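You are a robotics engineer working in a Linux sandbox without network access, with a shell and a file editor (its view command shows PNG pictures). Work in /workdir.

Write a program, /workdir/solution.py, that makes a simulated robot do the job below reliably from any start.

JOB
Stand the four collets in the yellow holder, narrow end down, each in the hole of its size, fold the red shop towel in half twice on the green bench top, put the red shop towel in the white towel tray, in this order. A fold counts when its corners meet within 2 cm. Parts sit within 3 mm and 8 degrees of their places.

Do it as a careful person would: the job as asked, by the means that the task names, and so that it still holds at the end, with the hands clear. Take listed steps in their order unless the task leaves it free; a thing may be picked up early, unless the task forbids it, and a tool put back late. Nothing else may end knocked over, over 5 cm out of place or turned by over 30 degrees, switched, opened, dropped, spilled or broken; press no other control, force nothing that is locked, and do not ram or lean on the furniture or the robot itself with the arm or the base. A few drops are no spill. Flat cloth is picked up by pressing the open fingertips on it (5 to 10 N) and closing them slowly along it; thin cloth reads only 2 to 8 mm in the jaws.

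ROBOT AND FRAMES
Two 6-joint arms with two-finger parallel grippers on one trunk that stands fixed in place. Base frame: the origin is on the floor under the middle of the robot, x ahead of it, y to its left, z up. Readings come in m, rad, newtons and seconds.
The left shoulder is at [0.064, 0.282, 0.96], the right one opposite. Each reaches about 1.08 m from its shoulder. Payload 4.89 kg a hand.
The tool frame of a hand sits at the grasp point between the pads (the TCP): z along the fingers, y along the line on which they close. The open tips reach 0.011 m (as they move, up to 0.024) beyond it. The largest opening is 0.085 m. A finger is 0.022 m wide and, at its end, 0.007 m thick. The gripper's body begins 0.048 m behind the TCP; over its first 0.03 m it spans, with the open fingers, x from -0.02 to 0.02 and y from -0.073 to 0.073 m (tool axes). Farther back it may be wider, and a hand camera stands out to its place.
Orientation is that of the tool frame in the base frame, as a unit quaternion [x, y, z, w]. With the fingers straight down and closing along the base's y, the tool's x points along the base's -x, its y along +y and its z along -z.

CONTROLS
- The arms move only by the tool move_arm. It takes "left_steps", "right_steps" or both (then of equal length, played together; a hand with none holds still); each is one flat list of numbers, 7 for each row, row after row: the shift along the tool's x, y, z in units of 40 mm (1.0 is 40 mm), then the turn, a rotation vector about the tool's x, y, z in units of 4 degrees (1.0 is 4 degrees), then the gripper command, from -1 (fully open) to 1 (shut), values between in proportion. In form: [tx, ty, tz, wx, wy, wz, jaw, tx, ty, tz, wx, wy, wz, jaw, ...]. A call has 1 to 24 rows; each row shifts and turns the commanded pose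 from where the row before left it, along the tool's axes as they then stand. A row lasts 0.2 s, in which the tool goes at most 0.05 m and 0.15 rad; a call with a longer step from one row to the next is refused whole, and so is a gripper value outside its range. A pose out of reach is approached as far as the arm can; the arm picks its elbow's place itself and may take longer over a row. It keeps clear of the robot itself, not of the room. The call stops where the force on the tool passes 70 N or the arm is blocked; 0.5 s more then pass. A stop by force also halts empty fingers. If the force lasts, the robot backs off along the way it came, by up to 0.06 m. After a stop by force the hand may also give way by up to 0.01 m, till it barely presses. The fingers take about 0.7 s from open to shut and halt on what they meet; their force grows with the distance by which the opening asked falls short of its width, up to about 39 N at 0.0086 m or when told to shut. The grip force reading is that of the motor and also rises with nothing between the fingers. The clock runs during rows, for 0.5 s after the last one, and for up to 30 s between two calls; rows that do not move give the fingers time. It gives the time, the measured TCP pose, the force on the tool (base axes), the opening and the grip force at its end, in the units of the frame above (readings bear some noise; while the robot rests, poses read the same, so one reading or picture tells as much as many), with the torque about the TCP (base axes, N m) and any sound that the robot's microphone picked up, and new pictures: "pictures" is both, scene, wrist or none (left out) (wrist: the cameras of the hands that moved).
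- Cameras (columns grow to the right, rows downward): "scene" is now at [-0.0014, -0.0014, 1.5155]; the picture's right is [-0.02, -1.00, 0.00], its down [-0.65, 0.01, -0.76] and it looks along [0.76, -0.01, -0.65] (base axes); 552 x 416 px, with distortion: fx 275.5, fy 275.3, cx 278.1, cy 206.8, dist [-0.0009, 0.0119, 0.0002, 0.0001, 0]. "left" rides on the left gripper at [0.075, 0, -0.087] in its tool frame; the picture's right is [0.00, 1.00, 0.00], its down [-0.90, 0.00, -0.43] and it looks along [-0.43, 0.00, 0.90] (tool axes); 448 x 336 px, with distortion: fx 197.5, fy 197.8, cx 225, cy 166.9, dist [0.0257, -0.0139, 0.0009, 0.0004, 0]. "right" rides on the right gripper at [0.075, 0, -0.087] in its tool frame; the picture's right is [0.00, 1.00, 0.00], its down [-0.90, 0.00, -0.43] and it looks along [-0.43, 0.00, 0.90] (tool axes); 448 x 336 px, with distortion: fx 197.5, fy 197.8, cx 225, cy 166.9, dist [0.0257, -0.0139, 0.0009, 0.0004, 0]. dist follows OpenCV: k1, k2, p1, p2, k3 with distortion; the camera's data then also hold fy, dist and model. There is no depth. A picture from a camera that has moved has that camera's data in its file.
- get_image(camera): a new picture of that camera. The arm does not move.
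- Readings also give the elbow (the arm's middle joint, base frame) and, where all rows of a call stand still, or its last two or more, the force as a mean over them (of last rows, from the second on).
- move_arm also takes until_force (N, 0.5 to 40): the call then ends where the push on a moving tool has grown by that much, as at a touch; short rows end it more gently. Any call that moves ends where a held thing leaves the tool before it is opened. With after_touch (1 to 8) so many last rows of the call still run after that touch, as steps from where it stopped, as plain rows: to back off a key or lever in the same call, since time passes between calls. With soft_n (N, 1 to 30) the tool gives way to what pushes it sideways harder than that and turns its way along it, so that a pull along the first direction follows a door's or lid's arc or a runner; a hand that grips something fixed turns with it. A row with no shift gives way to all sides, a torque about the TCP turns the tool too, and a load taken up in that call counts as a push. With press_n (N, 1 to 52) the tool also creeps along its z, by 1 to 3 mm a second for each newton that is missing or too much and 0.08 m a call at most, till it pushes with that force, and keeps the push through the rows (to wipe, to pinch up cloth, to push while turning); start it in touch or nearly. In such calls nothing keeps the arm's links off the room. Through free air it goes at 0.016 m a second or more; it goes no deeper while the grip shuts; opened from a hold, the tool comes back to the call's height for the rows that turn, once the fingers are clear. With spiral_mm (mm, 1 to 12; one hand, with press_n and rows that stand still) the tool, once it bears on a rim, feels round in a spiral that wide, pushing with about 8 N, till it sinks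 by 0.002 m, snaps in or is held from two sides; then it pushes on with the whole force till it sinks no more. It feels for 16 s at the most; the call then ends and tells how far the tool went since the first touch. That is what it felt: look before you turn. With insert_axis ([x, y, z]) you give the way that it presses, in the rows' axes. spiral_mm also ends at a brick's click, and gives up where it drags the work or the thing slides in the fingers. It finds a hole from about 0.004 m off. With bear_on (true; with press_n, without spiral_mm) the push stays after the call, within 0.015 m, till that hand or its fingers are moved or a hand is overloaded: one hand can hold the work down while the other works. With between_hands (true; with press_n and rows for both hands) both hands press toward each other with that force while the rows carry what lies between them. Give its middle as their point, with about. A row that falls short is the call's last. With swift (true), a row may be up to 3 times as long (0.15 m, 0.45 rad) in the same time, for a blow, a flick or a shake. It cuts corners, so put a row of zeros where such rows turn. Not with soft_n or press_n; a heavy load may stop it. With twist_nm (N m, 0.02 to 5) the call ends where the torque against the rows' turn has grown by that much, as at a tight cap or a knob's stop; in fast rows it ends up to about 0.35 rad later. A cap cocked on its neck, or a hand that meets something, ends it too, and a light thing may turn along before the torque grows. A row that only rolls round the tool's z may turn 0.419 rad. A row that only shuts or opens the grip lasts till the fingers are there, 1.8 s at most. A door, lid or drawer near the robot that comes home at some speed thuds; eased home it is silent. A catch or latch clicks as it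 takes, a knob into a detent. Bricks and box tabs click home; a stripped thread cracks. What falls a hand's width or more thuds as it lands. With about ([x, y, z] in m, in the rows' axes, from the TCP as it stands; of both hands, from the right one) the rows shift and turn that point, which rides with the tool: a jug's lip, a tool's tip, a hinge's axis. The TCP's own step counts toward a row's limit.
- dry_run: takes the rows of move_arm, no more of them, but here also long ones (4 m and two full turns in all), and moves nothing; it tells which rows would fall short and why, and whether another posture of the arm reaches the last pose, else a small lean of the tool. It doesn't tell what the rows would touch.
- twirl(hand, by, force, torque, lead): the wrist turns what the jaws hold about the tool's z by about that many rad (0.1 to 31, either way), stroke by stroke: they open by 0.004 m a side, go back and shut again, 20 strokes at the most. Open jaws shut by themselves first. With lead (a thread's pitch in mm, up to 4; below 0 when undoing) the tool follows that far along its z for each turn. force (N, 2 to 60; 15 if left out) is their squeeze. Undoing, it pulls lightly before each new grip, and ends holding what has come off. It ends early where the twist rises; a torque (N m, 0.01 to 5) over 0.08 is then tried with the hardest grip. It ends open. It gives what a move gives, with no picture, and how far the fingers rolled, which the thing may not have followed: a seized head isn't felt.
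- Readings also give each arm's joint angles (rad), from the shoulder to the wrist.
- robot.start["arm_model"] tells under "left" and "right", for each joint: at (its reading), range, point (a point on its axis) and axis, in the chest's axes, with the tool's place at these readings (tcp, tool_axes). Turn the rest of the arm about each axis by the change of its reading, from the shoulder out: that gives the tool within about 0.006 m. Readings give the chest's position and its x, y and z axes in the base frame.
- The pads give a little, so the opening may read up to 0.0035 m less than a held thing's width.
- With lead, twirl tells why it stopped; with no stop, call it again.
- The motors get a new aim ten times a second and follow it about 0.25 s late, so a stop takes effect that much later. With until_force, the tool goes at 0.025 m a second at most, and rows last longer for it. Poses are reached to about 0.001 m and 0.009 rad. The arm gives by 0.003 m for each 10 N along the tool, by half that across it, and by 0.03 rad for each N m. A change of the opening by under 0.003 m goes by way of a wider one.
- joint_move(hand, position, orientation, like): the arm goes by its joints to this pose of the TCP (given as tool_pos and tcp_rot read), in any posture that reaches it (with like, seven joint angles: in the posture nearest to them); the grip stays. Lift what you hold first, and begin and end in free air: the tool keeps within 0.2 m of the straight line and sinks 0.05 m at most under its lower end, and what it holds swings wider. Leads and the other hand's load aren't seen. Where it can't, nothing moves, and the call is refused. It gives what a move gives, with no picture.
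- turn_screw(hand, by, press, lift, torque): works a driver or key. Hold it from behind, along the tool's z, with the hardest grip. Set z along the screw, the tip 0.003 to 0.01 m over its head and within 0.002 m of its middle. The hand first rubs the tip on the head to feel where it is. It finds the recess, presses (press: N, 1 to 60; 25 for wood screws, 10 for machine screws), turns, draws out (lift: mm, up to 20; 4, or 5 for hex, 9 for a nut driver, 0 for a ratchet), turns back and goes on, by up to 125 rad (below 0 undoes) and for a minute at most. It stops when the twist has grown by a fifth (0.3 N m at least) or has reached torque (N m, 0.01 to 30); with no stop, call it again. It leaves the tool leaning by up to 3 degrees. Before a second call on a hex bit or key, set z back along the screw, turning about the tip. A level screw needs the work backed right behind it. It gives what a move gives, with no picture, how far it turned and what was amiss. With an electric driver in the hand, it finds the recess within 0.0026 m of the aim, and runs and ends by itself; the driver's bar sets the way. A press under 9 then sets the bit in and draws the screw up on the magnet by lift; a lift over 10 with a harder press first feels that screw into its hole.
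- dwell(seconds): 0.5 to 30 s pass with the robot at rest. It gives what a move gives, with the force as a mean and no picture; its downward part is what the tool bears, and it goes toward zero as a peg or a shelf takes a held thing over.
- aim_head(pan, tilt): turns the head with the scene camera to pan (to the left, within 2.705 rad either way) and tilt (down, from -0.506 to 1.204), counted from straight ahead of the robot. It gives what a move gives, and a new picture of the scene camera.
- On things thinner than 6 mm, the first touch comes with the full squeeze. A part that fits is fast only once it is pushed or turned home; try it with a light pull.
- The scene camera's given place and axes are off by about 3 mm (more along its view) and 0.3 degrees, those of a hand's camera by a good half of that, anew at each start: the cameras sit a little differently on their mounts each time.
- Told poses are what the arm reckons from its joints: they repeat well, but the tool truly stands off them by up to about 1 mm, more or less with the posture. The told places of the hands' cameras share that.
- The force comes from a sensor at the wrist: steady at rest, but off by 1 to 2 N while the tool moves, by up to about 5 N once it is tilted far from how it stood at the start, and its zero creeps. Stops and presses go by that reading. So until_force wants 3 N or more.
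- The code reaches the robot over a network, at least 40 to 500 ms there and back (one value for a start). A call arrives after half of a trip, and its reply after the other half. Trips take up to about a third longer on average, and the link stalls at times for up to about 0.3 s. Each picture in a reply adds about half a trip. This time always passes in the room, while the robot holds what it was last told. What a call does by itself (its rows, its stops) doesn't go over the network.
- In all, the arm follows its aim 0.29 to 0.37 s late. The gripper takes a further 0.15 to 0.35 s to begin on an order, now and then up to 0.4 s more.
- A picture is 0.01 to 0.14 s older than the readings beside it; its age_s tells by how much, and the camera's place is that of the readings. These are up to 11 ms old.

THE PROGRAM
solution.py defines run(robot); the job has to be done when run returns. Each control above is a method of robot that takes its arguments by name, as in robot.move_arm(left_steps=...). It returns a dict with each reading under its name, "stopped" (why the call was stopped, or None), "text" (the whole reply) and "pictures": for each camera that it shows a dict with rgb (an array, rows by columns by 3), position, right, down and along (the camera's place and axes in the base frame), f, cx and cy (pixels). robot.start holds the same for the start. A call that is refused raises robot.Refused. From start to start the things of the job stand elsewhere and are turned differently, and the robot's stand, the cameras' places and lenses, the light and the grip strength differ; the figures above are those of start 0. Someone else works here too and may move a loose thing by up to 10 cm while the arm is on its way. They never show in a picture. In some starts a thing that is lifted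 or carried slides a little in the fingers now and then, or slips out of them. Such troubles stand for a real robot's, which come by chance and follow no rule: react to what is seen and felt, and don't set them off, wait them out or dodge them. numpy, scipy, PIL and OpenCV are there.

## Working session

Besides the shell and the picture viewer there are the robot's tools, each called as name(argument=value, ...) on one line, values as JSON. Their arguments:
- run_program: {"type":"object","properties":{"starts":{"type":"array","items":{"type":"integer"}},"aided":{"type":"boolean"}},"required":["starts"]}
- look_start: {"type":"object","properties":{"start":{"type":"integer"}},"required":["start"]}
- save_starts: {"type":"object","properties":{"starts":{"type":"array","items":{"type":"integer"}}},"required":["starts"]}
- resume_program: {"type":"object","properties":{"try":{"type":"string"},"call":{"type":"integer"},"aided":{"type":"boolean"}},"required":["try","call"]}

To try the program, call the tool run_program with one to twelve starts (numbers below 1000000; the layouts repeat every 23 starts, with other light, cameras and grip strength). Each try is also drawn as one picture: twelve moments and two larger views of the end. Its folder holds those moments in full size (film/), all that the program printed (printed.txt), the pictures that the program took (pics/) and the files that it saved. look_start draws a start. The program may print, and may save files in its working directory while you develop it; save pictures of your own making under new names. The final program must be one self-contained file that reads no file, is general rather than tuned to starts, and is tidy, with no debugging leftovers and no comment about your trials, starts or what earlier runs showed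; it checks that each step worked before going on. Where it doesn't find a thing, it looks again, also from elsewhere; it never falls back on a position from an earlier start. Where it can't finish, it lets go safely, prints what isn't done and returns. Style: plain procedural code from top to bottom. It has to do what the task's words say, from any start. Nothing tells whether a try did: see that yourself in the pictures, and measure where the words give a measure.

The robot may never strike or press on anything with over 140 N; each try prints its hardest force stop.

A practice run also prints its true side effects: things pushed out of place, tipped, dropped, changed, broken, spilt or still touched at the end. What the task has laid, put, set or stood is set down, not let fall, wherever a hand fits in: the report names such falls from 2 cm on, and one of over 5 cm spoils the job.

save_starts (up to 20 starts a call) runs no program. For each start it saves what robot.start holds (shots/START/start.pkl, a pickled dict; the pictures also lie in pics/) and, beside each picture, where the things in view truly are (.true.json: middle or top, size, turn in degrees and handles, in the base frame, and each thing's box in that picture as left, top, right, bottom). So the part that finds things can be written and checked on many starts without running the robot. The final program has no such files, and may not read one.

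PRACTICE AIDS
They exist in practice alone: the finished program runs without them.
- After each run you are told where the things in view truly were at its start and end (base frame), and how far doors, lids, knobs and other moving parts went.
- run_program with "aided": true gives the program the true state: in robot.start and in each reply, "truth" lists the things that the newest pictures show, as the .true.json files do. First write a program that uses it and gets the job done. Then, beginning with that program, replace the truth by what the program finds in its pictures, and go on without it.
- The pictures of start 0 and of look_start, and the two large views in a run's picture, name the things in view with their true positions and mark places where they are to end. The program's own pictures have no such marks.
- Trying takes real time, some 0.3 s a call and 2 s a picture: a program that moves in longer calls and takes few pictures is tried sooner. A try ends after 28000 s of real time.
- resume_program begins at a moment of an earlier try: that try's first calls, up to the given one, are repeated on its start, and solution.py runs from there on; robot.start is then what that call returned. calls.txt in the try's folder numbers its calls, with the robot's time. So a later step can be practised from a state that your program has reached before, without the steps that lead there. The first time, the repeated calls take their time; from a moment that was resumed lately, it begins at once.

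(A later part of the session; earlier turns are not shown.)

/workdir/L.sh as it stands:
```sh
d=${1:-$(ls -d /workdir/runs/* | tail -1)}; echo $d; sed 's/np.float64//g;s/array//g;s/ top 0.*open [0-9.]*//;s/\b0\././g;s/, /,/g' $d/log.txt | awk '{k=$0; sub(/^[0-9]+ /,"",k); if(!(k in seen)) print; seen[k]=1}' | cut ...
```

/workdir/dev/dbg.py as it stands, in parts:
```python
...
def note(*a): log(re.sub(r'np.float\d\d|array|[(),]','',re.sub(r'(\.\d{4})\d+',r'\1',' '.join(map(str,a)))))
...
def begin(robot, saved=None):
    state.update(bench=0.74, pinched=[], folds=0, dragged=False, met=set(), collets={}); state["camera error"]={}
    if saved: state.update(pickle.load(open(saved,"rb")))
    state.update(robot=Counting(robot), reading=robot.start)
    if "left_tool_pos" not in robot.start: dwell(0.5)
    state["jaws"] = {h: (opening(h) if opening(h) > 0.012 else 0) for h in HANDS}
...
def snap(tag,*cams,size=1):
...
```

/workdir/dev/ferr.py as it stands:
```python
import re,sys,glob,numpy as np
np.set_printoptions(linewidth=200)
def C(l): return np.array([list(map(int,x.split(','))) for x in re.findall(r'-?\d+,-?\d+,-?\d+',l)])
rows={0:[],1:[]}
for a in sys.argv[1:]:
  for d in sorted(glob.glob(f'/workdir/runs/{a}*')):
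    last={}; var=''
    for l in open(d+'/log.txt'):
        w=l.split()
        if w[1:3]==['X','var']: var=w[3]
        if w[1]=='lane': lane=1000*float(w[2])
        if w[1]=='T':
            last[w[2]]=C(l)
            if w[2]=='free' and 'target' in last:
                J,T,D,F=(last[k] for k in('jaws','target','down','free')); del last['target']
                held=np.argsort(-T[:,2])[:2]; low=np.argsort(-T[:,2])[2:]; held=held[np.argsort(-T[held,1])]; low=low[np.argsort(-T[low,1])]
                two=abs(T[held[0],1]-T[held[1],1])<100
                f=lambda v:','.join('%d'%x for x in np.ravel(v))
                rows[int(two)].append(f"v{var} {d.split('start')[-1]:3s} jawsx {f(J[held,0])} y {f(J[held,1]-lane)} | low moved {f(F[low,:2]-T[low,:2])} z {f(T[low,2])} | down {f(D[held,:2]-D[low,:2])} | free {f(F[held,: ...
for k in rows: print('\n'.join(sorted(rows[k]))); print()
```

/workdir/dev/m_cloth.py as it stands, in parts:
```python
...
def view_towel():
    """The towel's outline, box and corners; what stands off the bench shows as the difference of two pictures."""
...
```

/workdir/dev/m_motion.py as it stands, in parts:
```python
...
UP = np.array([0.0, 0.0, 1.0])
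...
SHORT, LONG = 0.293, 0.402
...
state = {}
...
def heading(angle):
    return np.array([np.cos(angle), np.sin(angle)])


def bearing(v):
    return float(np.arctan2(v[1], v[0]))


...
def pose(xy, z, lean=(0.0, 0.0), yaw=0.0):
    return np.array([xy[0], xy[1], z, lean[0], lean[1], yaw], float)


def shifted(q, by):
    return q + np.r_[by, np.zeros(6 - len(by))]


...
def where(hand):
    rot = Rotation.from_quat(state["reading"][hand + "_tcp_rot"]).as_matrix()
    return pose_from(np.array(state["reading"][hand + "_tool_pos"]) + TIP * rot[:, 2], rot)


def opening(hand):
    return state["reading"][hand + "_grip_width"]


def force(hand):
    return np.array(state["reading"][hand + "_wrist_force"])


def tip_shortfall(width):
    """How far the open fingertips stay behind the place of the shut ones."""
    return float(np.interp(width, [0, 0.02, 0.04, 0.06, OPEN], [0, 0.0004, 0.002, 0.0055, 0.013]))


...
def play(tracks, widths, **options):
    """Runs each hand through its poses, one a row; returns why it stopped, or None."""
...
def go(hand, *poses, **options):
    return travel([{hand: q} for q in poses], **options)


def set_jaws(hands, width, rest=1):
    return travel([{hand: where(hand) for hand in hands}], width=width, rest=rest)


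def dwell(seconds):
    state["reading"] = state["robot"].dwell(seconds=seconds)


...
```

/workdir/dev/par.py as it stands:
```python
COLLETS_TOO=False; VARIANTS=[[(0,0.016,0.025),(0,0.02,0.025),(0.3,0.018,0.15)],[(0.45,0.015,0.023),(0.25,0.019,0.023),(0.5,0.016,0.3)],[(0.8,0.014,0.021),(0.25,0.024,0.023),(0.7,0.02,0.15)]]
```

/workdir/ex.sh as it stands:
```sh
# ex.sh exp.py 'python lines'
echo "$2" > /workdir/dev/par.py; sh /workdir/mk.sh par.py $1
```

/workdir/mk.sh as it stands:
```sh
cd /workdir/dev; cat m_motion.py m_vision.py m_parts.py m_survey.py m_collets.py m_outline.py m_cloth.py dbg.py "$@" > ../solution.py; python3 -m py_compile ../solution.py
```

run_program(starts=[1,8,10,12,3,13,18,22,2,5,6,7], aided=true)

```text
start 1: the program ran to its end; ended at 389 s after 212 calls; force stops 0; side effects: none; picture: runs/038_start1/film.png
truly, at the start (base frame, m): large collet middle [0.742, 0.373, 0.763], turned -153.0 degrees; medium collet middle [0.937, 0.158, 0.76], turned -174.0 degrees; small collet middle [0.744, 0.462, 0.757], turned -78.0 degrees; tiny collet middle [0.67, 0.219, 0.756], turned 106.0 degrees; red shop towel middle [0.872, -0.086, 0.76], its own corners [[0.856, -0.143, 0.741], [0.96, -0.179, 0.777], [0.938, -0.047, 0.741], [0.765, 0.034, 0.741]], 29% lying open; green bench top top [0.97, -0.05, 0.74], turned -90.0 degrees; white towel tray top [0.913, -0.442, 0.744], turned -68.0 degrees
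truly, at the end (base frame, m): large collet middle [0.742, 0.373, 0.763], turned -153.0 degrees; medium collet middle [0.937, 0.158, 0.76], turned -174.0 degrees; small collet middle [0.744, 0.462, 0.757], turned -78.0 degrees; tiny collet middle [0.67, 0.219, 0.756], turned 106.0 degrees; red shop towel middle [0.908, -0.44, 0.747], its own corners [[0.795, -0.405, 0.751], [0.79, -0.406, 0.747], [0.792, -0.405, 0.745], [0.8, -0.414, 0.752]], 27% lying open; green bench top top [0.97, -0.05, 0.74], turned -90.0 degrees; white towel tray top [0.913, -0.442, 0.744], turned -68.0 degrees; white towel tray middle [0.913, -0.442, 0.755], turned -68.0 degrees

start 8: the program ran to its end; ended at 455 s after 216 calls; force stops 0; side effects: none; picture: runs/038_start8/film.png
truly, at the start (base frame, m): large collet middle [0.677, 0.367, 0.763], turned 39.0 degrees; medium collet middle [0.729, 0.215, 0.76], turned 24.0 degrees; small collet middle [0.808, 0.223, 0.757], turned 10.0 degrees; tiny collet middle [0.957, 0.249, 0.756], turned -8.0 degrees; red shop towel middle [0.945, -0.097, 0.758], its own corners [[0.952, -0.149, 0.741], [1.063, -0.152, 0.776], [0.997, -0.083, 0.741], [0.791, -0.042, 0.741]], 27% lying open; white towel tray top [0.787, -0.479, 0.744], turned -90.0 degrees
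truly, at the end (base frame, m): large collet middle [0.677, 0.367, 0.763], turned 39.0 degrees; medium collet middle [0.729, 0.215, 0.76], turned 24.0 degrees; small collet middle [0.808, 0.223, 0.757], turned 10.0 degrees; tiny collet middle [0.957, 0.249, 0.756], turned -8.0 degrees; red shop towel middle [0.782, -0.478, 0.747], its own corners [[0.691, -0.401, 0.75], [0.686, -0.403, 0.747], [0.682, -0.404, 0.745], [0.696, -0.41, 0.757]], 27% lying open; green bench top top [0.97, -0.15, 0.74], turned -90.0 degrees; white towel tray top [0.787, -0.479, 0.744], turned -90.0 degrees; white towel tray middle [0.787, -0.479, 0.755], turned -90.0 degrees

start 10: the program ran to its end; ended at 449 s after 240 calls; force stops 0; side effects: none; picture: runs/038_start10/film.png
truly, at the start (base frame, m): large collet middle [0.852, 0.279, 0.763], turned -111.0 degrees; medium collet middle [0.66, 0.256, 0.76], turned -62.0 degrees; small collet middle [0.785, 0.278, 0.757], turned -123.0 degrees; tiny collet middle [0.96, 0.277, 0.756], turned 104.0 degrees; red shop towel middle [0.831, -0.068, 0.759], its own corners [[0.799, -0.115, 0.741], [0.881, -0.175, 0.762], [0.924, -0.108, 0.741], [0.775, 0.039, 0.741]], 28% lying open; green bench top top [0.97, -0.1, 0.74], turned -90.0 degrees; white towel tray top [0.814, -0.477, 0.744], turned -99.0 degrees
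truly, at the end (base frame, m): large collet middle [0.852, 0.279, 0.763], turned -111.0 degrees; medium collet middle [0.66, 0.256, 0.76], turned -62.0 degrees; small collet middle [0.785, 0.278, 0.757], turned -123.0 degrees; tiny collet middle [0.96, 0.277, 0.756], turned 104.0 degrees; red shop towel middle [0.807, -0.471, 0.748], its own corners [[0.722, -0.383, 0.748], [0.728, -0.383, 0.749], [0.728, -0.39, 0.75], [0.723, -0.38, 0.747]], 27% lying open; green bench top top [0.97, -0.1, 0.74], turned -90.0 degrees; white towel tray top [0.814, -0.477, 0.744], turned -99.0 degrees; white towel tray middle [0.814, -0.477, 0.755], turned -99.0 degrees

start 12: the program ran to its end; ended at 389 s after 214 calls; force stops 0; side effects: none; picture: runs/038_start12/film.png
truly, at the start (base frame, m): large collet middle [0.751, 0.486, 0.763], turned -48.0 degrees; medium collet middle [0.882, 0.31, 0.76], turned -160.0 degrees; small collet middle [0.829, 0.375, 0.757], turned -20.0 degrees; red shop towel middle [0.869, 0.034, 0.758], its own corners [[0.85, -0.016, 0.741], [0.944, -0.085, 0.775], [0.957, 0.022, 0.741], [0.748, 0.162, 0.741]], 27% lying open; green bench top top [0.97, -0.05, 0.74], turned -90.0 degrees; white towel tray top [0.938, -0.407, 0.744], turned -108.0 degrees
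truly, at the end (base frame, m): large collet middle [0.751, 0.486, 0.763], turned -48.0 degrees; medium collet middle [0.882, 0.31, 0.76], turned -160.0 degrees; small collet middle [0.829, 0.375, 0.757], turned -20.0 degrees; tiny collet middle [0.848, 0.181, 0.756], turned -123.0 degrees; red shop towel middle [0.936, -0.398, 0.748], its own corners [[0.861, -0.301, 0.749], [0.861, -0.3, 0.747], [0.861, -0.304, 0.745], [0.877, -0.31, 0.758]], 27% lying open; green bench top top [0.97, -0.05, 0.74], turned -90.0 degrees; white towel tray top [0.938, -0.407, 0.744], turned -108.0 degrees; white towel tray middle [0.938, -0.407, 0.755], turned -108.0 degrees

start 3: the program ran to its end; ended at 398 s after 210 calls; force stops 0; side effects: none; picture: runs/038_start3/film.png
truly, at the start (base frame, m): large collet middle [0.64, 0.268, 0.763], turned 144.0 degrees; medium collet middle [0.68, 0.47, 0.76], turned 31.0 degrees; small collet middle [0.866, 0.35, 0.757], turned 71.0 degrees; tiny collet middle [0.781, 0.49, 0.756], turned -66.0 degrees; red shop towel middle [0.887, 0.006, 0.758], its own corners [[0.89, -0.04, 0.741], [1.006, -0.044, 0.776], [1.001, 0.052, 0.741], [0.746, 0.094, 0.741]], 30% lying open; green bench top top [0.97, 0.0, 0.74], turned -90.0 degrees; white towel tray top [0.853, -0.293, 0.744], turned -106.0 degrees
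truly, at the end (base frame, m): large collet middle [0.64, 0.268, 0.763], turned 144.0 degrees; medium collet middle [0.68, 0.47, 0.76], turned 31.0 degrees; small collet middle [0.866, 0.35, 0.757], turned 71.0 degrees; tiny collet middle [0.781, 0.49, 0.756], turned -66.0 degrees; red shop towel middle [0.845, -0.289, 0.748], its own corners [[0.776, -0.189, 0.751], [0.778, -0.19, 0.746], [0.781, -0.189, 0.745], [0.778, -0.196, 0.758]], 26% lying open; green bench top top [0.97, 0.0, 0.74], turned -90.0 degrees; white towel tray top [0.853, -0.293, 0.744], turned -106.0 degrees; white towel tray middle [0.853, -0.293, 0.755], turned -106.0 degrees

start 13: the program ran to its end; ended at 121 s after 49 calls; force stops 0; side effects: shop towel on the floor; picture: runs/038_start13/film.png
truly, at the start (base frame, m): large collet middle [0.932, 0.243, 0.763], turned -145.0 degrees; medium collet middle [0.801, 0.274, 0.76], turned -90.0 degrees; small collet middle [0.796, 0.355, 0.757], turned -126.0 degrees; tiny collet middle [0.711, 0.323, 0.756], turned 5.0 degrees; red shop towel middle [0.952, -0.097, 0.758], its own corners [[0.932, -0.147, 0.741], [1.036, -0.187, 0.776], [1.064, -0.088, 0.741], [0.845, 0.009, 0.741]], 31% lying open; green bench top top [0.97, -0.1, 0.74], turned -90.0 degrees; white towel tray top [0.819, -0.473, 0.744], turned -117.0 degrees
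truly, at the end (base frame, m): large collet middle [0.932, 0.243, 0.763], turned -145.0 degrees; medium collet middle [0.801, 0.274, 0.76], turned -90.0 degrees; small collet middle [0.796, 0.355, 0.757], turned -126.0 degrees; tiny collet middle [0.711, 0.323, 0.756], turned 5.0 degrees; red shop towel middle [0.565, -0.049, 0.015], its own corners [[0.571, -0.184, 0.001], [0.608, 0.083, 0.001], [0.502, 0.098, 0.004], [0.541, -0.109, 0.002]], 31% lying open; green bench top top [0.97, -0.1, 0.74], turned -90.0 degrees; white towel tray top [0.819, -0.473, 0.744], turned -117.0 degrees; white towel tray middle [0.819, -0.473, 0.755], turned -117.0 degrees

start 18: the program ran to its end; ended at 474 s after 214 calls; force stops 0; side effects: none; picture: runs/038_start18/film.png
truly, at the start (base frame, m): large collet middle [0.757, 0.229, 0.763], turned 123.0 degrees; medium collet middle [0.926, 0.413, 0.76], turned 175.0 degrees; small collet middle [0.778, 0.498, 0.757], turned -77.0 degrees; tiny collet middle [0.732, 0.347, 0.756], turned 135.0 degrees; red shop towel middle [0.915, -0.02, 0.757], its own corners [[0.912, -0.066, 0.741], [1.027, -0.073, 0.777], [1.039, 0.062, 0.741], [0.775, 0.072, 0.741]], 34% lying open; white towel tray top [0.817, -0.337, 0.744], turned -115.0 degrees; white towel tray middle [0.817, -0.337, 0.755], turned -115.0 degrees
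truly, at the end (base frame, m): large collet middle [0.757, 0.229, 0.763], turned 123.0 degrees; medium collet middle [0.926, 0.413, 0.76], turned 175.0 degrees; small collet middle [0.778, 0.498, 0.757], turned -77.0 degrees; tiny collet middle [0.732, 0.347, 0.756], turned 135.0 degrees; red shop towel middle [0.811, -0.338, 0.75], its own corners [[0.765, -0.228, 0.749], [0.759, -0.227, 0.746], [0.757, -0.227, 0.745], [0.776, -0.242, 0.751]], 26% lying open; green bench top top [0.97, 0.0, 0.74], turned -90.0 degrees; white towel tray top [0.817, -0.337, 0.744], turned -115.0 degrees; white towel tray middle [0.817, -0.337, 0.755], turned -115.0 degrees

start 22: the program ran to its end; ended at 498 s after 232 calls; force stops 0; side effects: none; picture: runs/038_start22/film.png
truly, at the start (base frame, m): large collet middle [0.685, 0.308, 0.763], turned -104.0 degrees; medium collet middle [0.917, 0.392, 0.76], turned 59.0 degrees; small collet middle [0.947, 0.224, 0.757], turned 111.0 degrees; tiny collet middle [0.797, 0.383, 0.756], turned 39.0 degrees; red shop towel middle [0.818, -0.013, 0.757], its own corners [[0.808, -0.067, 0.741], [0.925, -0.065, 0.775], [0.918, 0.037, 0.741], [0.679, 0.053, 0.741]], 31% lying open; green bench top top [0.97, -0.05, 0.74], turned -90.0 degrees; white towel tray top [0.912, -0.377, 0.744], turned -98.0 degrees
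truly, at the end (base frame, m): large collet middle [0.685, 0.308, 0.763], turned -104.0 degrees; medium collet middle [0.917, 0.392, 0.76], turned 59.0 degrees; small collet middle [0.947, 0.224, 0.757], turned 111.0 degrees; tiny collet middle [0.797, 0.383, 0.756], turned 39.0 degrees; red shop towel middle [0.905, -0.374, 0.748], its own corners [[0.828, -0.292, 0.759], [0.823, -0.285, 0.745], [0.821, -0.288, 0.747], [0.823, -0.286, 0.76]], 26% lying open; green bench top top [0.97, -0.05, 0.74], turned -90.0 degrees; white towel tray top [0.912, -0.377, 0.744], turned -98.0 degrees; white towel tray middle [0.912, -0.377, 0.755], turned -98.0 degrees

start 2: the program ran to its end; ended at 424 s after 229 calls; force stops 0; side effects: none; picture: runs/038_start2/film.png
truly, at the start (base frame, m): large collet middle [0.735, 0.329, 0.763], turned 173.0 degrees; medium collet middle [0.792, 0.28, 0.76], turned 0.0 degrees; small collet middle [0.981, 0.243, 0.757], turned 69.0 degrees; tiny collet middle [0.68, 0.241, 0.756], turned 36.0 degrees; red shop towel middle [0.838, -0.085, 0.759], its own corners [[0.827, -0.133, 0.741], [0.937, -0.163, 0.776], [0.943, -0.059, 0.741], [0.713, 0.004, 0.741]], 29% lying open; green bench top top [0.97, -0.1, 0.74], turned -90.0 degrees; white towel tray top [0.914, -0.459, 0.744], turned -72.0 degrees
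truly, at the end (base frame, m): large collet middle [0.735, 0.329, 0.763], turned 173.0 degrees; medium collet middle [0.792, 0.28, 0.76], turned 0.0 degrees; small collet middle [0.981, 0.243, 0.757], turned 69.0 degrees; tiny collet middle [0.68, 0.241, 0.756], turned 36.0 degrees; red shop towel middle [0.91, -0.462, 0.747], its own corners [[0.794, -0.416, 0.75], [0.797, -0.416, 0.747], [0.802, -0.417, 0.745], [0.805, -0.419, 0.753]], 27% lying open; green bench top top [0.97, -0.1, 0.74], turned -90.0 degrees; white towel tray top [0.914, -0.459, 0.744], turned -72.0 degrees; white towel tray middle [0.914, -0.459, 0.755], turned -72.0 degrees

start 5: the program ran to its end; ended at 548 s after 260 calls; force stops 0; side effects: none; picture: runs/038_start5/film.png
truly, at the start (base frame, m): large collet middle [0.929, 0.417, 0.763], turned 61.0 degrees; medium collet middle [0.966, 0.35, 0.76], turned 91.0 degrees; small collet middle [0.701, 0.311, 0.757], turned -153.0 degrees; tiny collet middle [0.849, 0.327, 0.756], turned -30.0 degrees; red shop towel middle [0.947, 0.004, 0.76], its own corners [[0.93, -0.048, 0.741], [1.032, -0.095, 0.777], [0.982, -0.041, 0.769], [0.861, 0.135, 0.741]], 25% lying open; green bench top top [0.97, -0.05, 0.74], turned -90.0 degrees; white towel tray top [0.783, -0.327, 0.744], turned -92.0 degrees; white towel tray middle [0.783, -0.327, 0.755], turned -92.0 degrees
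truly, at the end (base frame, m): large collet middle [0.929, 0.417, 0.763], turned 61.0 degrees; medium collet middle [0.966, 0.35, 0.76], turned 91.0 degrees; small collet middle [0.701, 0.311, 0.757], turned -153.0 degrees; tiny collet middle [0.849, 0.327, 0.756], turned -30.0 degrees; red shop towel middle [0.785, -0.328, 0.748], its own corners [[0.694, -0.253, 0.745], [0.699, -0.258, 0.757], [0.686, -0.251, 0.748], [0.693, -0.252, 0.747]], 26% lying open; green bench top top [0.97, -0.05, 0.74], turned -90.0 degrees; white towel tray top [0.783, -0.327, 0.744], turned -92.0 degrees; white towel tray middle [0.783, -0.327, 0.755], turned -92.0 degrees

start 6: the program ran to its end; ended at 391 s after 213 calls; force stops 0; side effects: none; picture: runs/038_start6/film.png
truly, at the start (base frame, m): large collet middle [0.862, 0.478, 0.763], turned 27.0 degrees; medium collet middle [1.032, 0.371, 0.76], turned -126.0 degrees; small collet middle [0.884, 0.402, 0.757], turned -5.0 degrees; tiny collet middle [0.652, 0.474, 0.756], turned 75.0 degrees; red shop towel middle [0.865, 0.14, 0.757], its own corners [[0.844, 0.086, 0.741], [0.946, 0.037, 0.776], [0.953, 0.147, 0.741], [0.765, 0.281, 0.741]], 30% lying open; green bench top top [0.97, 0.05, 0.74], turned -90.0 degrees; white towel tray top [0.812, -0.343, 0.744], turned -85.0 degrees; white towel tray middle [0.812, -0.343, 0.755], turned -85.0 degrees
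truly, at the end (base frame, m): large collet middle [0.862, 0.478, 0.763], turned 27.0 degrees; medium collet middle [1.032, 0.371, 0.76], turned -126.0 degrees; small collet middle [0.884, 0.402, 0.757], turned -5.0 degrees; tiny collet middle [0.652, 0.474, 0.756], turned 75.0 degrees; red shop towel middle [0.807, -0.344, 0.748], its own corners [[0.707, -0.276, 0.749], [0.704, -0.276, 0.747], [0.706, -0.279, 0.745], [0.713, -0.28, 0.75]], 27% lying open; green bench top top [0.97, 0.05, 0.74], turned -90.0 degrees; white towel tray top [0.812, -0.343, 0.744], turned -85.0 degrees; white towel tray middle [0.812, -0.343, 0.755], turned -85.0 degrees

start 7: the program ran to its end; ended at 415 s after 210 calls; force stops 0; side effects: none; picture: runs/038_start7/film.png
truly, at the start (base frame, m): large collet middle [0.839, 0.341, 0.763], turned -156.0 degrees; medium collet middle [0.758, 0.455, 0.76], turned 174.0 degrees; small collet middle [0.936, 0.439, 0.757], turned -10.0 degrees; tiny collet middle [0.648, 0.172, 0.756], turned -96.0 degrees; red shop towel middle [0.866, -0.076, 0.758], its own corners [[0.829, -0.118, 0.741], [0.923, -0.192, 0.776], [0.961, -0.076, 0.741], [0.785, 0.058, 0.741]], 29% lying open; green bench top top [0.97, -0.05, 0.74], turned -90.0 degrees; white towel tray top [0.909, -0.429, 0.744], turned -109.0 degrees
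truly, at the end (base frame, m): large collet middle [0.839, 0.341, 0.763], turned -156.0 degrees; medium collet middle [0.758, 0.455, 0.76], turned 174.0 degrees; small collet middle [0.936, 0.439, 0.757], turned -10.0 degrees; tiny collet middle [0.665, 0.23, 0.756], turned -94.0 degrees; red shop towel middle [0.903, -0.424, 0.747], its own corners [[0.838, -0.322, 0.748], [0.837, -0.321, 0.747], [0.837, -0.324, 0.745], [0.839, -0.328, 0.75]], 27% lying open; green bench top top [0.97, -0.05, 0.74], turned -90.0 degrees; white towel tray top [0.909, -0.429, 0.744], turned -109.0 degrees; white towel tray middle [0.909, -0.429, 0.755], turned -109.0 degrees
```

```bash
cd /workdir; sh S.sh 038 | sed 's/@[0-9]*//g;s/follow \[[^]]*\] 0.0 [0-9.]*//'; python3 dev/ferr.py 038
```

```text
038_start1 X var 0 V01 pinchr1.9/41 V02 V03 free(2,5) V04(2,5) [5 7 0.98 0.0228] V05(3,4) [6 5 0.97 0.0246] V06(4,4) [5 4 0.98 0.0267] jaws(6,5) down(42) free(14) V07(14) [11 4 0.97 0.0265] V08(13) [10 4 0.97 0.0288] V09(13) [10 4 0.96 0.0281] jaws(10)  hang(8) half(8) down(8) free(14) V10(14) [13 3 0.98 0.0276] DONE t 389
038_start2 X var 2 V01 pinchr2.0/38 V02 V03 free(12,9) V04(12,9) [7 10 0.97 0.0204] V05(13,10) [8 10 0.96 0.0176] V06(13,8) [7 9 0.96 0.0194] jaws(17,9) down(52) free(16) V07(16) [12 4 0.96 0.108] V08(16) [11 2 0.96 0.0781] V09(16) [10 3 0.97 0.0544] jaws(17)  hang(14) half(14) down(14) free(12) V10(12) [14 6 0.96 0.0214] DONE t 423
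038_start3 X var 1 V01 pinchr2.5/40 V02 V03 free(4,6) V04(4,6) [0 7 0.98 0.034] V05(4,6) [1 4 0.98 0.0362] V06(4,6) [3 5 0.97 0.0315] jaws(7,5) down(46) free(13) V07(13) [8 4 0.97 0.0392] V08(13) [9 -0 0.97 0.0404] V09(12) [10 -0 0.97 0.0333] jaws(13)  hang(10) half(11) down(10) free(15) V10(15) [8 3 0.96 0.0362] DONE t 398
038_start5 X var 2 V01 pinchl3.2/22 V02 pinchl2.5/16 V03 pinchr3.2/18 V04 pinchl2.5/18 V05 V06 free(4,10) V07(4,10) [6 8 0.97 0.0342] V08(4,10) [8 7 0.96 0.0296] V09(4,11) [7 6 0.97 0.0263] jaws(4,14) down(44) free(18) V10(18) [10 7 0.96 0.143] V11(17) [11 4 0.96 0.084] V12(16) [11 3 0.96 0.0577] jaws(15)  hang(14) half(13) down(13) free(17) V13(17) [11 5 0.96 0.0404] DONE t 548
038_start6 X var 2 V01 pinchl2.9/5 V02 V03 free(8,8) V04(8,8) [6 10 0.96 0.024] V05(9,8) [9 9 0.95 0.023] V06(10,8) [8 7 0.96 0.0241] jaws(10,8) down(48) free(10) V07(10) [10 5 0.96 0.0355] V08(10) [9 4 0.96 0.0328] V09(10) [8 3 0.98 0.0259] jaws(11)  hang(8) half(8) down(9) free(10) V10(10) [11 5 0.96 0.0302] DONE t 390
038_start7 X var 2 V01 pinchr1.9/37 V02 V03 free(6,5) V04(6,5) [5 8 0.96 0.0218] V05(7,5) [6 5 0.96 0.025] V06(7,5) [5 4 0.96 0.0276] jaws(8,5) down(50) free(9) V07(9) [7 3 0.97 0.0253] V08(9) [6 3 0.96 0.0239] V09(9) [7 3 0.97 0.0216] jaws(9)  hang(8) half(8) down(8) free(8) V10(8) [8 2 0.97 0.023] DONE t 415
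038_start8 X var 0 V01 pinchr2.3/20 V02 V03 free(9,3) V04(9,3) [4 7 0.98 0.0235] V05(9,4) [6 8 0.96 0.0321] V06(9,4) [5 6 0.97 0.0269] jaws(10,4) down(51) free(21) V07(21) [8 5 0.97 0.035] V08(19) [10 2 0.97 0.0283] V09(17) [9 2 0.97 0.0251] jaws(13)  hang(8) half(8) down(7) free(19) V10(19) [16 6 0.95 0.024] DONE t 455
038_start10 X var 0 V01 pinchr0.0/9 V02 pinchr2.1/15 V03 pinchr2.3/19 V04 V05 free(5,4) V06(5,4) [5 7 0.98 0.0318] V07(4,4) [5 7 0.98 0.0319] V08(4,4) [6 6 0.98 0.0334] jaws(4,4) down(49) free(10) V09(10) [8 4 0.99 0.0278] V10(10) [10 3 0.98 0.0284] V11(10) [9 4 0.98 0.0288] jaws(9)  hang(8) half(8) down(8) free(12) V12(12) [16 1 0.96 0.0306] DONE t 448
038_start12 X var 0 V01 pinchl3.2/15 V02 V03 free(14,9) V04(14,9) [4 9 0.97 0.0447] V05(14,7) [6 7 0.96 0.0505] V06(14,7) [7 6 0.97 0.0533] jaws(17,7) down(46) free(24) V07(24) [10 5 0.95 0.114] V08(24) [8 4 0.96 0.113] V09(24) [7 3 0.97 0.0543] jaws(18)  hang(16) half(14) down(15) free(22) V10(22) [10 4 0.96 0.0323] DONE t 388
038_start13 X var 1 V01 pinchr2.0/26 !!100:slip STUCK cannot see the towel t 121
038_start18 X var 1 V01 pinchr2.4/26 V02 V03 free(11,5) V04(11,5) [5 7 0.97 0.116] V05(13,4) [9 6 0.95 0.0982] V06(14,3) [7 5 0.96 0.0985] jaws(19,3) down(50) free(25) V07(25) [10 6 0.96 0.0524] V08(24) [10 5 0.95 0.0621] V09(23) [8 5 0.95 0.104] jaws(22)  hang(20) half(20) down(19) free(25) V10(25) [11 10 0.92 0.0295] DONE t 473
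038_start22 X var 1 V01 pinchr2.4/35 V02 pinchr2.0/38 V03 V04 free(8,8) V05(8,8) [5 11 0.96 0.0345] V06(6,7) [7 10 0.95 0.038] V07(7,6) [9 8 0.95 0.0436] jaws(8,7) down(44) free(15) V08(15) [13 5 0.94 0.0328] V09(16) [11 5 0.94 0.0291] V10(15) [11 4 0.96 0.0369] jaws(15)  hang(9) half(10) down(11) free(16) V11(16) [13 4 0.97 0.0232] DONE t 497
v0 1   jawsx 586,586 y 145,-144 | low moved 0,1,0,-2 z 1,3 | down 25,-1,25,4 | free -5,0,-2,1 z 2,3
v0 10  jawsx 589,590 y 143,-145 | low moved -1,2,0,0 z 6,1 | down 25,-1,22,2 | free -4,-1,-4,0 z 7,3
v0 12  jawsx 586,588 y 144,-145 | low moved 0,-1,5,-2 z 1,1 | down 27,0,23,0 | free -6,6,-11,2 z 2,9
v0 8   jawsx 586,592 y 144,-145 | low moved 0,1,0,-2 z 1,1 | down 27,-2,26,3 | free -2,1,-9,2 z 3,1
v1 18  jawsx 583,583 y 142,-145 | low moved 0,0,0,-1 z 1,11 | down 15,-2,13,1 | free -3,4,-11,0 z 2,9
v1 22  jawsx 584,589 y 145,-143 | low moved 0,2,0,-1 z 1,1 | down 16,-1,14,5 | free -7,2,-6,5 z 3,1
v1 3   jawsx 585,590 y 143,-145 | low moved 0,1,-1,-1 z 1,1 | down 16,-7,19,2 | free -5,-3,-4,2 z 2,1
v2 2   jawsx 585,586 y 146,-143 | low moved 3,0,4,-3 z 1,5 | down 6,-1,1,4 | free -8,4,-11,3 z 2,1
v2 5   jawsx 586,584 y 142,-140 | low moved -7,0,2,-3 z 7,1 | down 5,-4,3,8 | free -3,1,-9,5 z 3,3
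v2 6   jawsx 582,586 y 144,-144 | low moved 2,3,-19,-3 z 1,5 | down 6,0,4,4 | free -6,5,-3,7 z 2,1
v2 7   jawsx 585,585 y 146,-143 | low moved 0,2,-13,-2 z 1,3 | down 8,-1,8,4 | free -3,3,-2,6 z 3,2

v0 1   jawsx 594,591 y 100,95 | low moved -3,2,-2,1 z 2,1 | down -23,-6,-24,-7 | free 2,-5,-4,-2 z 8,14
v0 10  jawsx 585,587 y 100,97 | low moved 2,0,3,0 z 6,5 | down -27,-3,-30,-3 | free 9,-3,5,-3 z 3,5
v0 12  jawsx 593,587 y 102,86 | low moved -2,0,-2,0 z 3,1 | down -21,0,-17,-12 | free 4,0,8,-13 z 5,19
v0 8   jawsx 588,586 y 102,92 | low moved 4,0,3,0 z 3,1 | down -30,-2,-29,-10 | free 6,-3,2,-9 z 6,20
v1 18  jawsx 587,584 y 97,80 | low moved 5,0,0,0 z 2,1 | down -21,-7,-17,-22 | free 6,-6,6,-22 z 7,9
v1 22  jawsx 585,583 y 98,90 | low moved 1,-1,2,0 z 2,1 | down -21,-1,-18,-4 | free 6,1,8,-1 z 13,12
v1 3   jawsx 587,585 y 104,97 | low moved 2,0,2,-1 z 2,1 | down -20,3,-22,2 | free 7,4,1,5 z 8,13
v2 2   jawsx 587,582 y 104,89 | low moved 3,0,3,0 z 2,1 | down -23,4,-17,-3 | free 4,5,8,0 z 5,9
v2 5   jawsx 590,589 y 105,91 | low moved 1,0,0,1 z 3,1 | down -22,9,-19,-4 | free 3,10,4,-2 z 5,15
v2 6   jawsx 589,584 y 102,93 | low moved 3,-1,2,0 z 2,1 | down -23,1,-17,-2 | free 2,1,7,1 z 4,6
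v2 7   jawsx 588,583 y 103,97 | low moved 4,0,4,0 z 3,1 | down -23,0,-18,-3 | free 3,0,6,0 z 6,7
```

```bash
cd /workdir; grep -h "pinch\|lifted\|!!" runs/038_start13/log.txt runs/038_start6/log.txt runs/037_start20/log.txt| head -11 | cut -c1-170; python3 - <<'E'
import cv2,numpy as np,glob
rows=[]
for s in (12,18,8):
    im=cv2.imread(f'/workdir/runs/038_start{s}/crops.png'); T=[im[r:r+180,c:c+240] for r in range(0,im.shape[0],180) for c in range(0,1920,240)]; T=[t for t in T if t.any()]
    rows.append(np.hstack([T[k] for k in (3,5,7,8,12,14,21,23)]))
f=sorted(glob.glob('/workdir/runs/038_start13/film/*')); print([x.split('/')[-1] for x in f])
rows.append(np.hstack([cv2.resize(cv2.imread('/workdir/runs/038_start13/ov_01.png')[:270],(240,180))]+[cv2.resize(cv2.imread(x),(240,180),interpolation=cv2.INTER_AREA) for x in f[5:12]]))
cv2.imwrite('/workdir/v/a.png',np.vstack(rows))
E
```

```text
85 pinch right [ 0.875 -0.006  0.74   0.056  0.112  1.103] 0.7412 0.002 26.2
87  lifted 0.002 26.4
100   !! stopped in row 18 right hand: the held thing left the tool; the commanded [0.144] [[ 0.916 -0.058  0.771  0.139  0.037  1.576]] gap 0.436
86 pinch left [ 0.792  0.258  0.739 -0.    -0.    -2.297] 0.7404 0.0029 5.1
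88  lifted 0.0023 4.9
75 pinch right [ 0.941 -0.052  0.741  0.17   0.183  0.823] 0.7453 0.003 17.8
77  lifted 0.0027 17.0
122 pinch left [ 0.712 -0.02   0.739  0.    -0.    -1.199] 0.7404 0.0023 20.5
123  lifted 0.0023 19.7
480 pinch right [ 0.854 -0.252  0.739  0.     0.     0.364] 0.7472 0.0076 2.9
482   !! stopped in row 4 right hand: the held thing left the tool; the commanded  [0.021] [[ 0.854 -0.252  0.797  0.002 -0.002  0.366]] gap 0.457
['00_0s.png', '01_12s.png', '02_23s.png', '03_31s.png', '04_44s.png', '05_59s.png', '06_76s.png', '07_91s.png', '08_108s.png', '09_114s.png', '10_119s.png', '11_121s.png']
```

View /workdir/v/a.png

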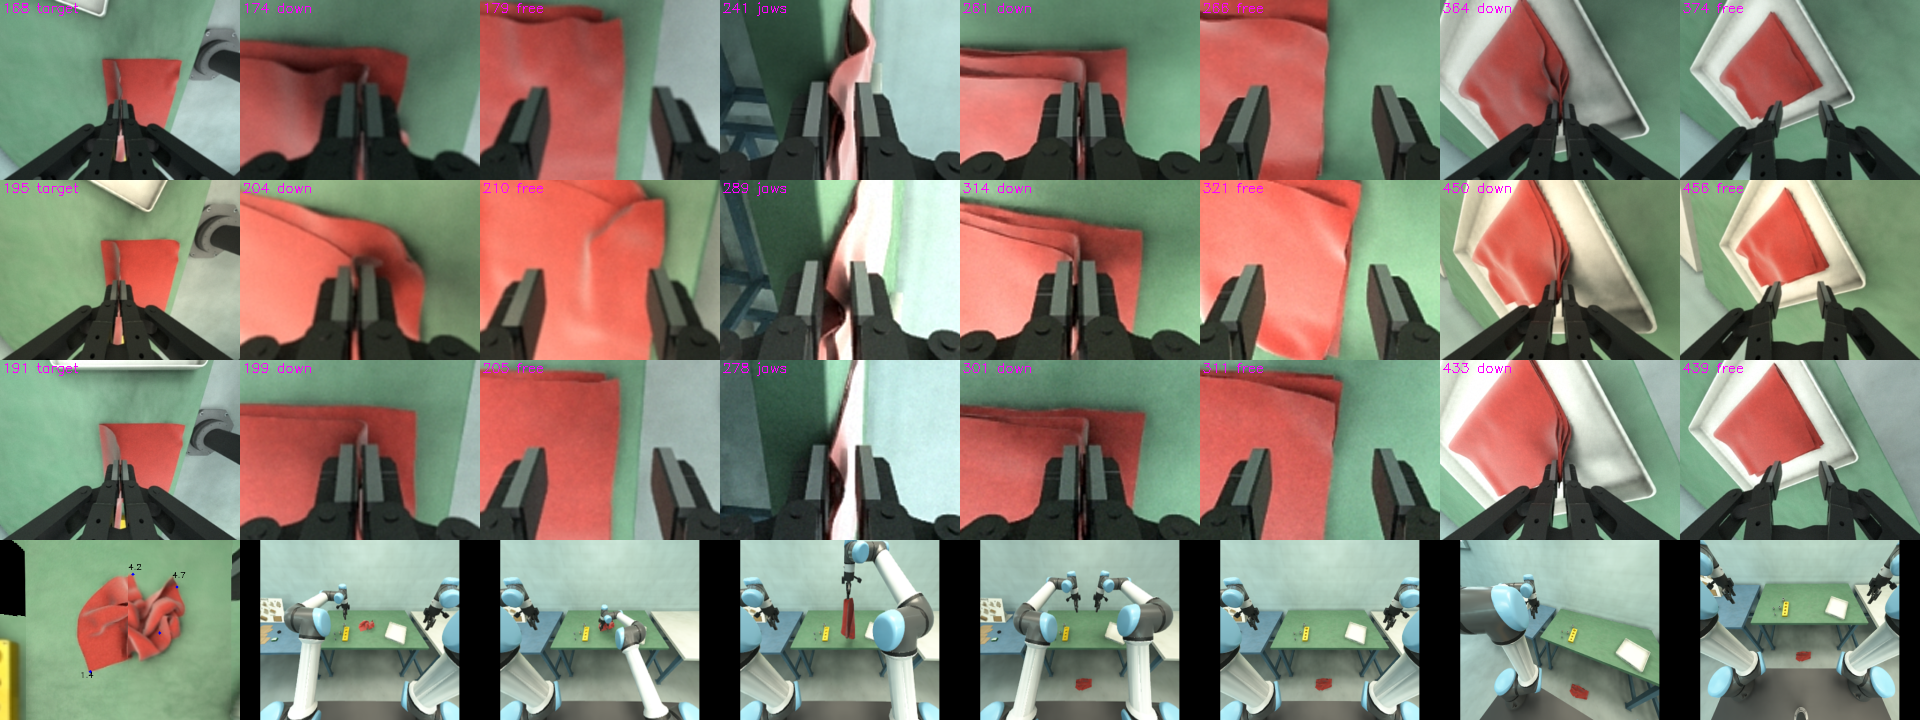

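```bash
cd /workdir; cat > dev/e20.py <<'E'
def run(robot):
    begin(robot,SAVED); view=view_towel()
    ahead=heading(bearing(state["tray"]["axis"]) - np.arctan2(SHORT, LONG)); half=np.hypot(SHORT,LONG)/4
    for x,f in ((0.045,5),(0.03,5),(0.016,5),(0.03,15)):
        q=pose(state["tray"]["middle"]+(x-half)*ahead,state["bench"],yaw=bearing(ahead)+np.pi/2)
        go("right",shifted(q,0.04*UP),width=0.006,rest=1)
        go("right",shifted(q,-0.005*UP),step=0.004,until_force=f); note(where("right")[2],force("right"))
        go("right",shifted(q,0.04*UP),rest=2); snap("pat","right")
    # pleat grip
    q=pose(state["tray"]["middle"],state["bench"]-tip_shortfall(0.05),yaw=1.2); hand="right"
    go(hand,shifted(q,0.04*UP),width=0.05,rest=1); go(hand, shifted(q, -0.008 * UP), step=0.0035, until_force=4); here=where(hand)
    widths = [0.05] * 4 + list(np.linspace(0.05, 0.008, 11)[1:]) + [0.008] * 3 + [0] * 4
    play({hand: [here] * len(widths)}, {hand: widths}, press_n=7); note("a",opening(hand),state["reading"]["right_grip_force"])
    set_jaws([hand],0,rest=3); note("b",opening(hand),state["reading"]["right_grip_force"])
    for k in range(3):
        set_jaws([hand],0.004,rest=0); note("c",opening(hand),state["reading"]["right_grip_force"])
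        set_jaws([hand],0,rest=0); note("d",opening(hand),state["reading"]["right_grip_force"])
        dwell(1); note("e",opening(hand),state["reading"]["right_grip_force"])
E
sh ex.sh e20.py 'SAVED="/workdir/runs/038_start12/state_10.pkl"'
```

```text
(no output)
```

resume_program(try="038_start12", call=213, aided=true)

```text
start 12: the program ran to its end; ended at 461 s after 36 calls; force stops 0; side effects: shop towel is still touched; picture: runs/039_start12/film.png
truly, at the start (base frame, m): large collet middle [0.751, 0.486, 0.763], turned -48.0 degrees; medium collet middle [0.882, 0.31, 0.76], turned -160.0 degrees; small collet middle [0.829, 0.375, 0.757], turned -20.0 degrees; red shop towel middle [0.869, 0.034, 0.758], its own corners [[0.85, -0.016, 0.741], [0.944, -0.085, 0.775], [0.957, 0.022, 0.741], [0.748, 0.162, 0.741]], 27% lying open; green bench top top [0.97, -0.05, 0.74], turned -90.0 degrees; white towel tray top [0.938, -0.407, 0.744], turned -108.0 degrees
truly, at the end (base frame, m): large collet middle [0.751, 0.486, 0.763], turned -48.0 degrees; medium collet middle [0.882, 0.31, 0.76], turned -160.0 degrees; small collet middle [0.829, 0.375, 0.757], turned -20.0 degrees; tiny collet middle [0.848, 0.181, 0.756], turned -123.0 degrees; red shop towel middle [0.939, -0.398, 0.751], its own corners [[0.886, -0.304, 0.75], [0.877, -0.3, 0.746], [0.874, -0.304, 0.745], [0.901, -0.319, 0.761]], 23% lying open; green bench top top [0.97, -0.05, 0.74], turned -90.0 degrees; white towel tray top [0.938, -0.407, 0.744], turned -108.0 degrees; white towel tray middle [0.938, -0.407, 0.755], turned -108.0 degrees
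```

```bash
cd /workdir; sh L.sh "" 130
```

```text
/workdir/runs/039_start12
403 VIEW 01 call 7 area .26 [211. 150.] 861,-301,9 861,-300,7 861,-304,5 877,-310,18 d 20 4 2 21 5 22
411 .7491 [-.4  .1  1.6]
412    T pat 862,-301,10 862,-300,7 862,-304,5 877,-310,18 d 19 4 3 21 6 21
416 .7497 [.  .1 1.8]
418    T pat 862,-300,10 862,-300,7 862,-303,5 877,-310,18 d 20 4 3 21 6 21
422 .7494 [ .4 -.1  1.6]
423    T pat 862,-300,10 862,-299,7 862,-303,5 877,-309,17 d 19 4 3 20 6 21
427 .7491 [.7 .3 2.9]
429    T pat 863,-300,10 863,-299,7 863,-303,5 877,-309,18 d 18 4 3 20 6 20
439   !! stopped in row 14 right hand: the held thing left the tool; the commanded [.003] [[ .938 -.404  .748  .004  .001  1.204]]
439 a .0077 1.5
441 b .0035 19.2
442 c .0045 2.2
448 d .0045 2.3
450 e .0045 2.2
450 c .0045 2.1
456 d .0045 1.9
459 c .0045 2.5
460 d .0035 22.9
461 e .0035 22.9
```

```bash
cd /workdir; tail -11 runs/039_start12/log.txt | tr '\n' '|'; tail -12 runs/039_start12/calls.txt | tr '\n' '|'; cat > dev/e20.py <<'E'
def run(robot):
    begin(robot,SAVED)
    def st(t): note(t,opening(hand),state["reading"]["right_grip_force"],round(state["reading"]["time"],1),force(hand)[2],[l for l in state["reading"]["text"].split("\n") if not re.match(r"(left|right|time|chest|head|truth)",l)][:2])
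    q=pose(state["tray"]["middle"],state["bench"]-tip_shortfall(0.05),yaw=1.2); hand="right"
    go(hand,shifted(q,0.04*UP),width=0.05,rest=1); go(hand, shifted(q, -0.008 * UP), step=0.0035, until_force=4); here=where(hand)
    widths = [0.05] * 4 + list(np.linspace(0.05, 0.008, 11)[1:]) + [0.008] * 3 + [0] * 4
    play({hand: [here] * len(widths)}, {hand: widths}, press_n=7); st("a")
    set_jaws([hand],0,rest=3); st("b")
    for w,r in ((0.004,0),(0.004,2),(0.004,2),(0.001,2),(0.001,2),(0.007,2),(0.007,2)):
        set_jaws([hand],w,rest=r); st("c %.3f"%w)
        set_jaws([hand],0,rest=r); st("d")
        dwell(1); st("e")
E
sh ex.sh e20.py 'SAVED="/workdir/runs/038_start12/state_10.pkl"'
```

```text
439 a 0.0077 1.5|441 b 0.0035 19.2|442 c 0.0045 2.2|448 d 0.0045 2.3|450 e 0.0045 2.2|450 c 0.0045 2.1|456 d 0.0045 1.9|458 e 0.0045 2.2|459 c 0.0045 2.5|460 d 0.0035 22.9|461 e 0.0035 22.9|238 433.7 s move_arm|239 438.8 s move_arm|240 440.7 s move_arm|241 442.3 s move_arm|242 448.1 s move_arm|243 449.6 s dwell|244 450.5 s move_arm|245 456.3 s move_arm|246 457.8 s dwell|247 458.8 s move_arm|248 459.9 s move_arm|249 461.4 s dwell|
```

resume_program(try="038_start12", call=213)

```text
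start 12: the program ran to its end; ended at 433 s after 25 calls; force stops 0; side effects: shop towel is still touched; picture: runs/040_start12/film.png
truly, at the start (base frame, m): large collet middle [0.751, 0.486, 0.763], turned -48.0 degrees; medium collet middle [0.882, 0.31, 0.76], turned -160.0 degrees; small collet middle [0.829, 0.375, 0.757], turned -20.0 degrees; red shop towel middle [0.869, 0.034, 0.758], its own corners [[0.85, -0.016, 0.741], [0.944, -0.085, 0.775], [0.957, 0.022, 0.741], [0.748, 0.162, 0.741]], 27% lying open; green bench top top [0.97, -0.05, 0.74], turned -90.0 degrees; white towel tray top [0.938, -0.407, 0.744], turned -108.0 degrees
truly, at the end (base frame, m): large collet middle [0.751, 0.486, 0.763], turned -48.0 degrees; medium collet middle [0.882, 0.31, 0.76], turned -160.0 degrees; small collet middle [0.829, 0.375, 0.757], turned -20.0 degrees; tiny collet middle [0.848, 0.181, 0.756], turned -123.0 degrees; red shop towel middle [0.938, -0.397, 0.751], its own corners [[0.885, -0.302, 0.749], [0.885, -0.301, 0.747], [0.885, -0.305, 0.745], [0.896, -0.318, 0.759]], 22% lying open; green bench top top [0.97, -0.05, 0.74], turned -90.0 degrees; white towel tray top [0.938, -0.407, 0.744], turned -108.0 degrees; white towel tray middle [0.938, -0.407, 0.755], turned -108.0 degrees
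```

```bash
cd /workdir; cut -c1-150 runs/040*/log.txt
```

```text
402 a 0.0125 22.8 402.1 8.3 []
404 b 0.0125 22.8 403.7 8.3 []
405 c 0.004 0.0125 22.4 405.4 0.8 []
406 d 0.0125 22.9 406.4 0.8 []
408 e 0.0125 22.1 407.9 0.6 []
409 c 0.004 0.0125 23.1 409.2 0.8 []
411 d 0.0125 23.0 410.6 0.7 []
412 e 0.0125 22.6 412.1 0.7 []
413 c 0.004 0.0125 23.0 413.4 0.7 []
415 d 0.0125 22.5 414.8 0.9 []
416 e 0.0125 23.0 416.3 1.0 []
418 c 0.001 0.0125 22.6 417.6 0.8 []
419 d 0.0125 22.5 419.0 0.8 []
420 e 0.0125 23.5 420.5 0.7 []
422 c 0.001 0.0125 23.2 421.9 0.6 []
423 d 0.0125 22.8 423.2 0.7 []
425 e 0.0125 22.7 424.7 0.6 []
426 c 0.007 0.0131 15.2 426.1 0.7 []
427 d 0.0125 22.8 427.4 1.3 []
429 e 0.0125 22.5 428.9 1.2 []
430 c 0.007 0.0131 15.6 430.3 1.0 []
432 d 0.0125 23.2 431.6 1.3 []
433 e 0.0125 22.7 433.1 1.1 []
```

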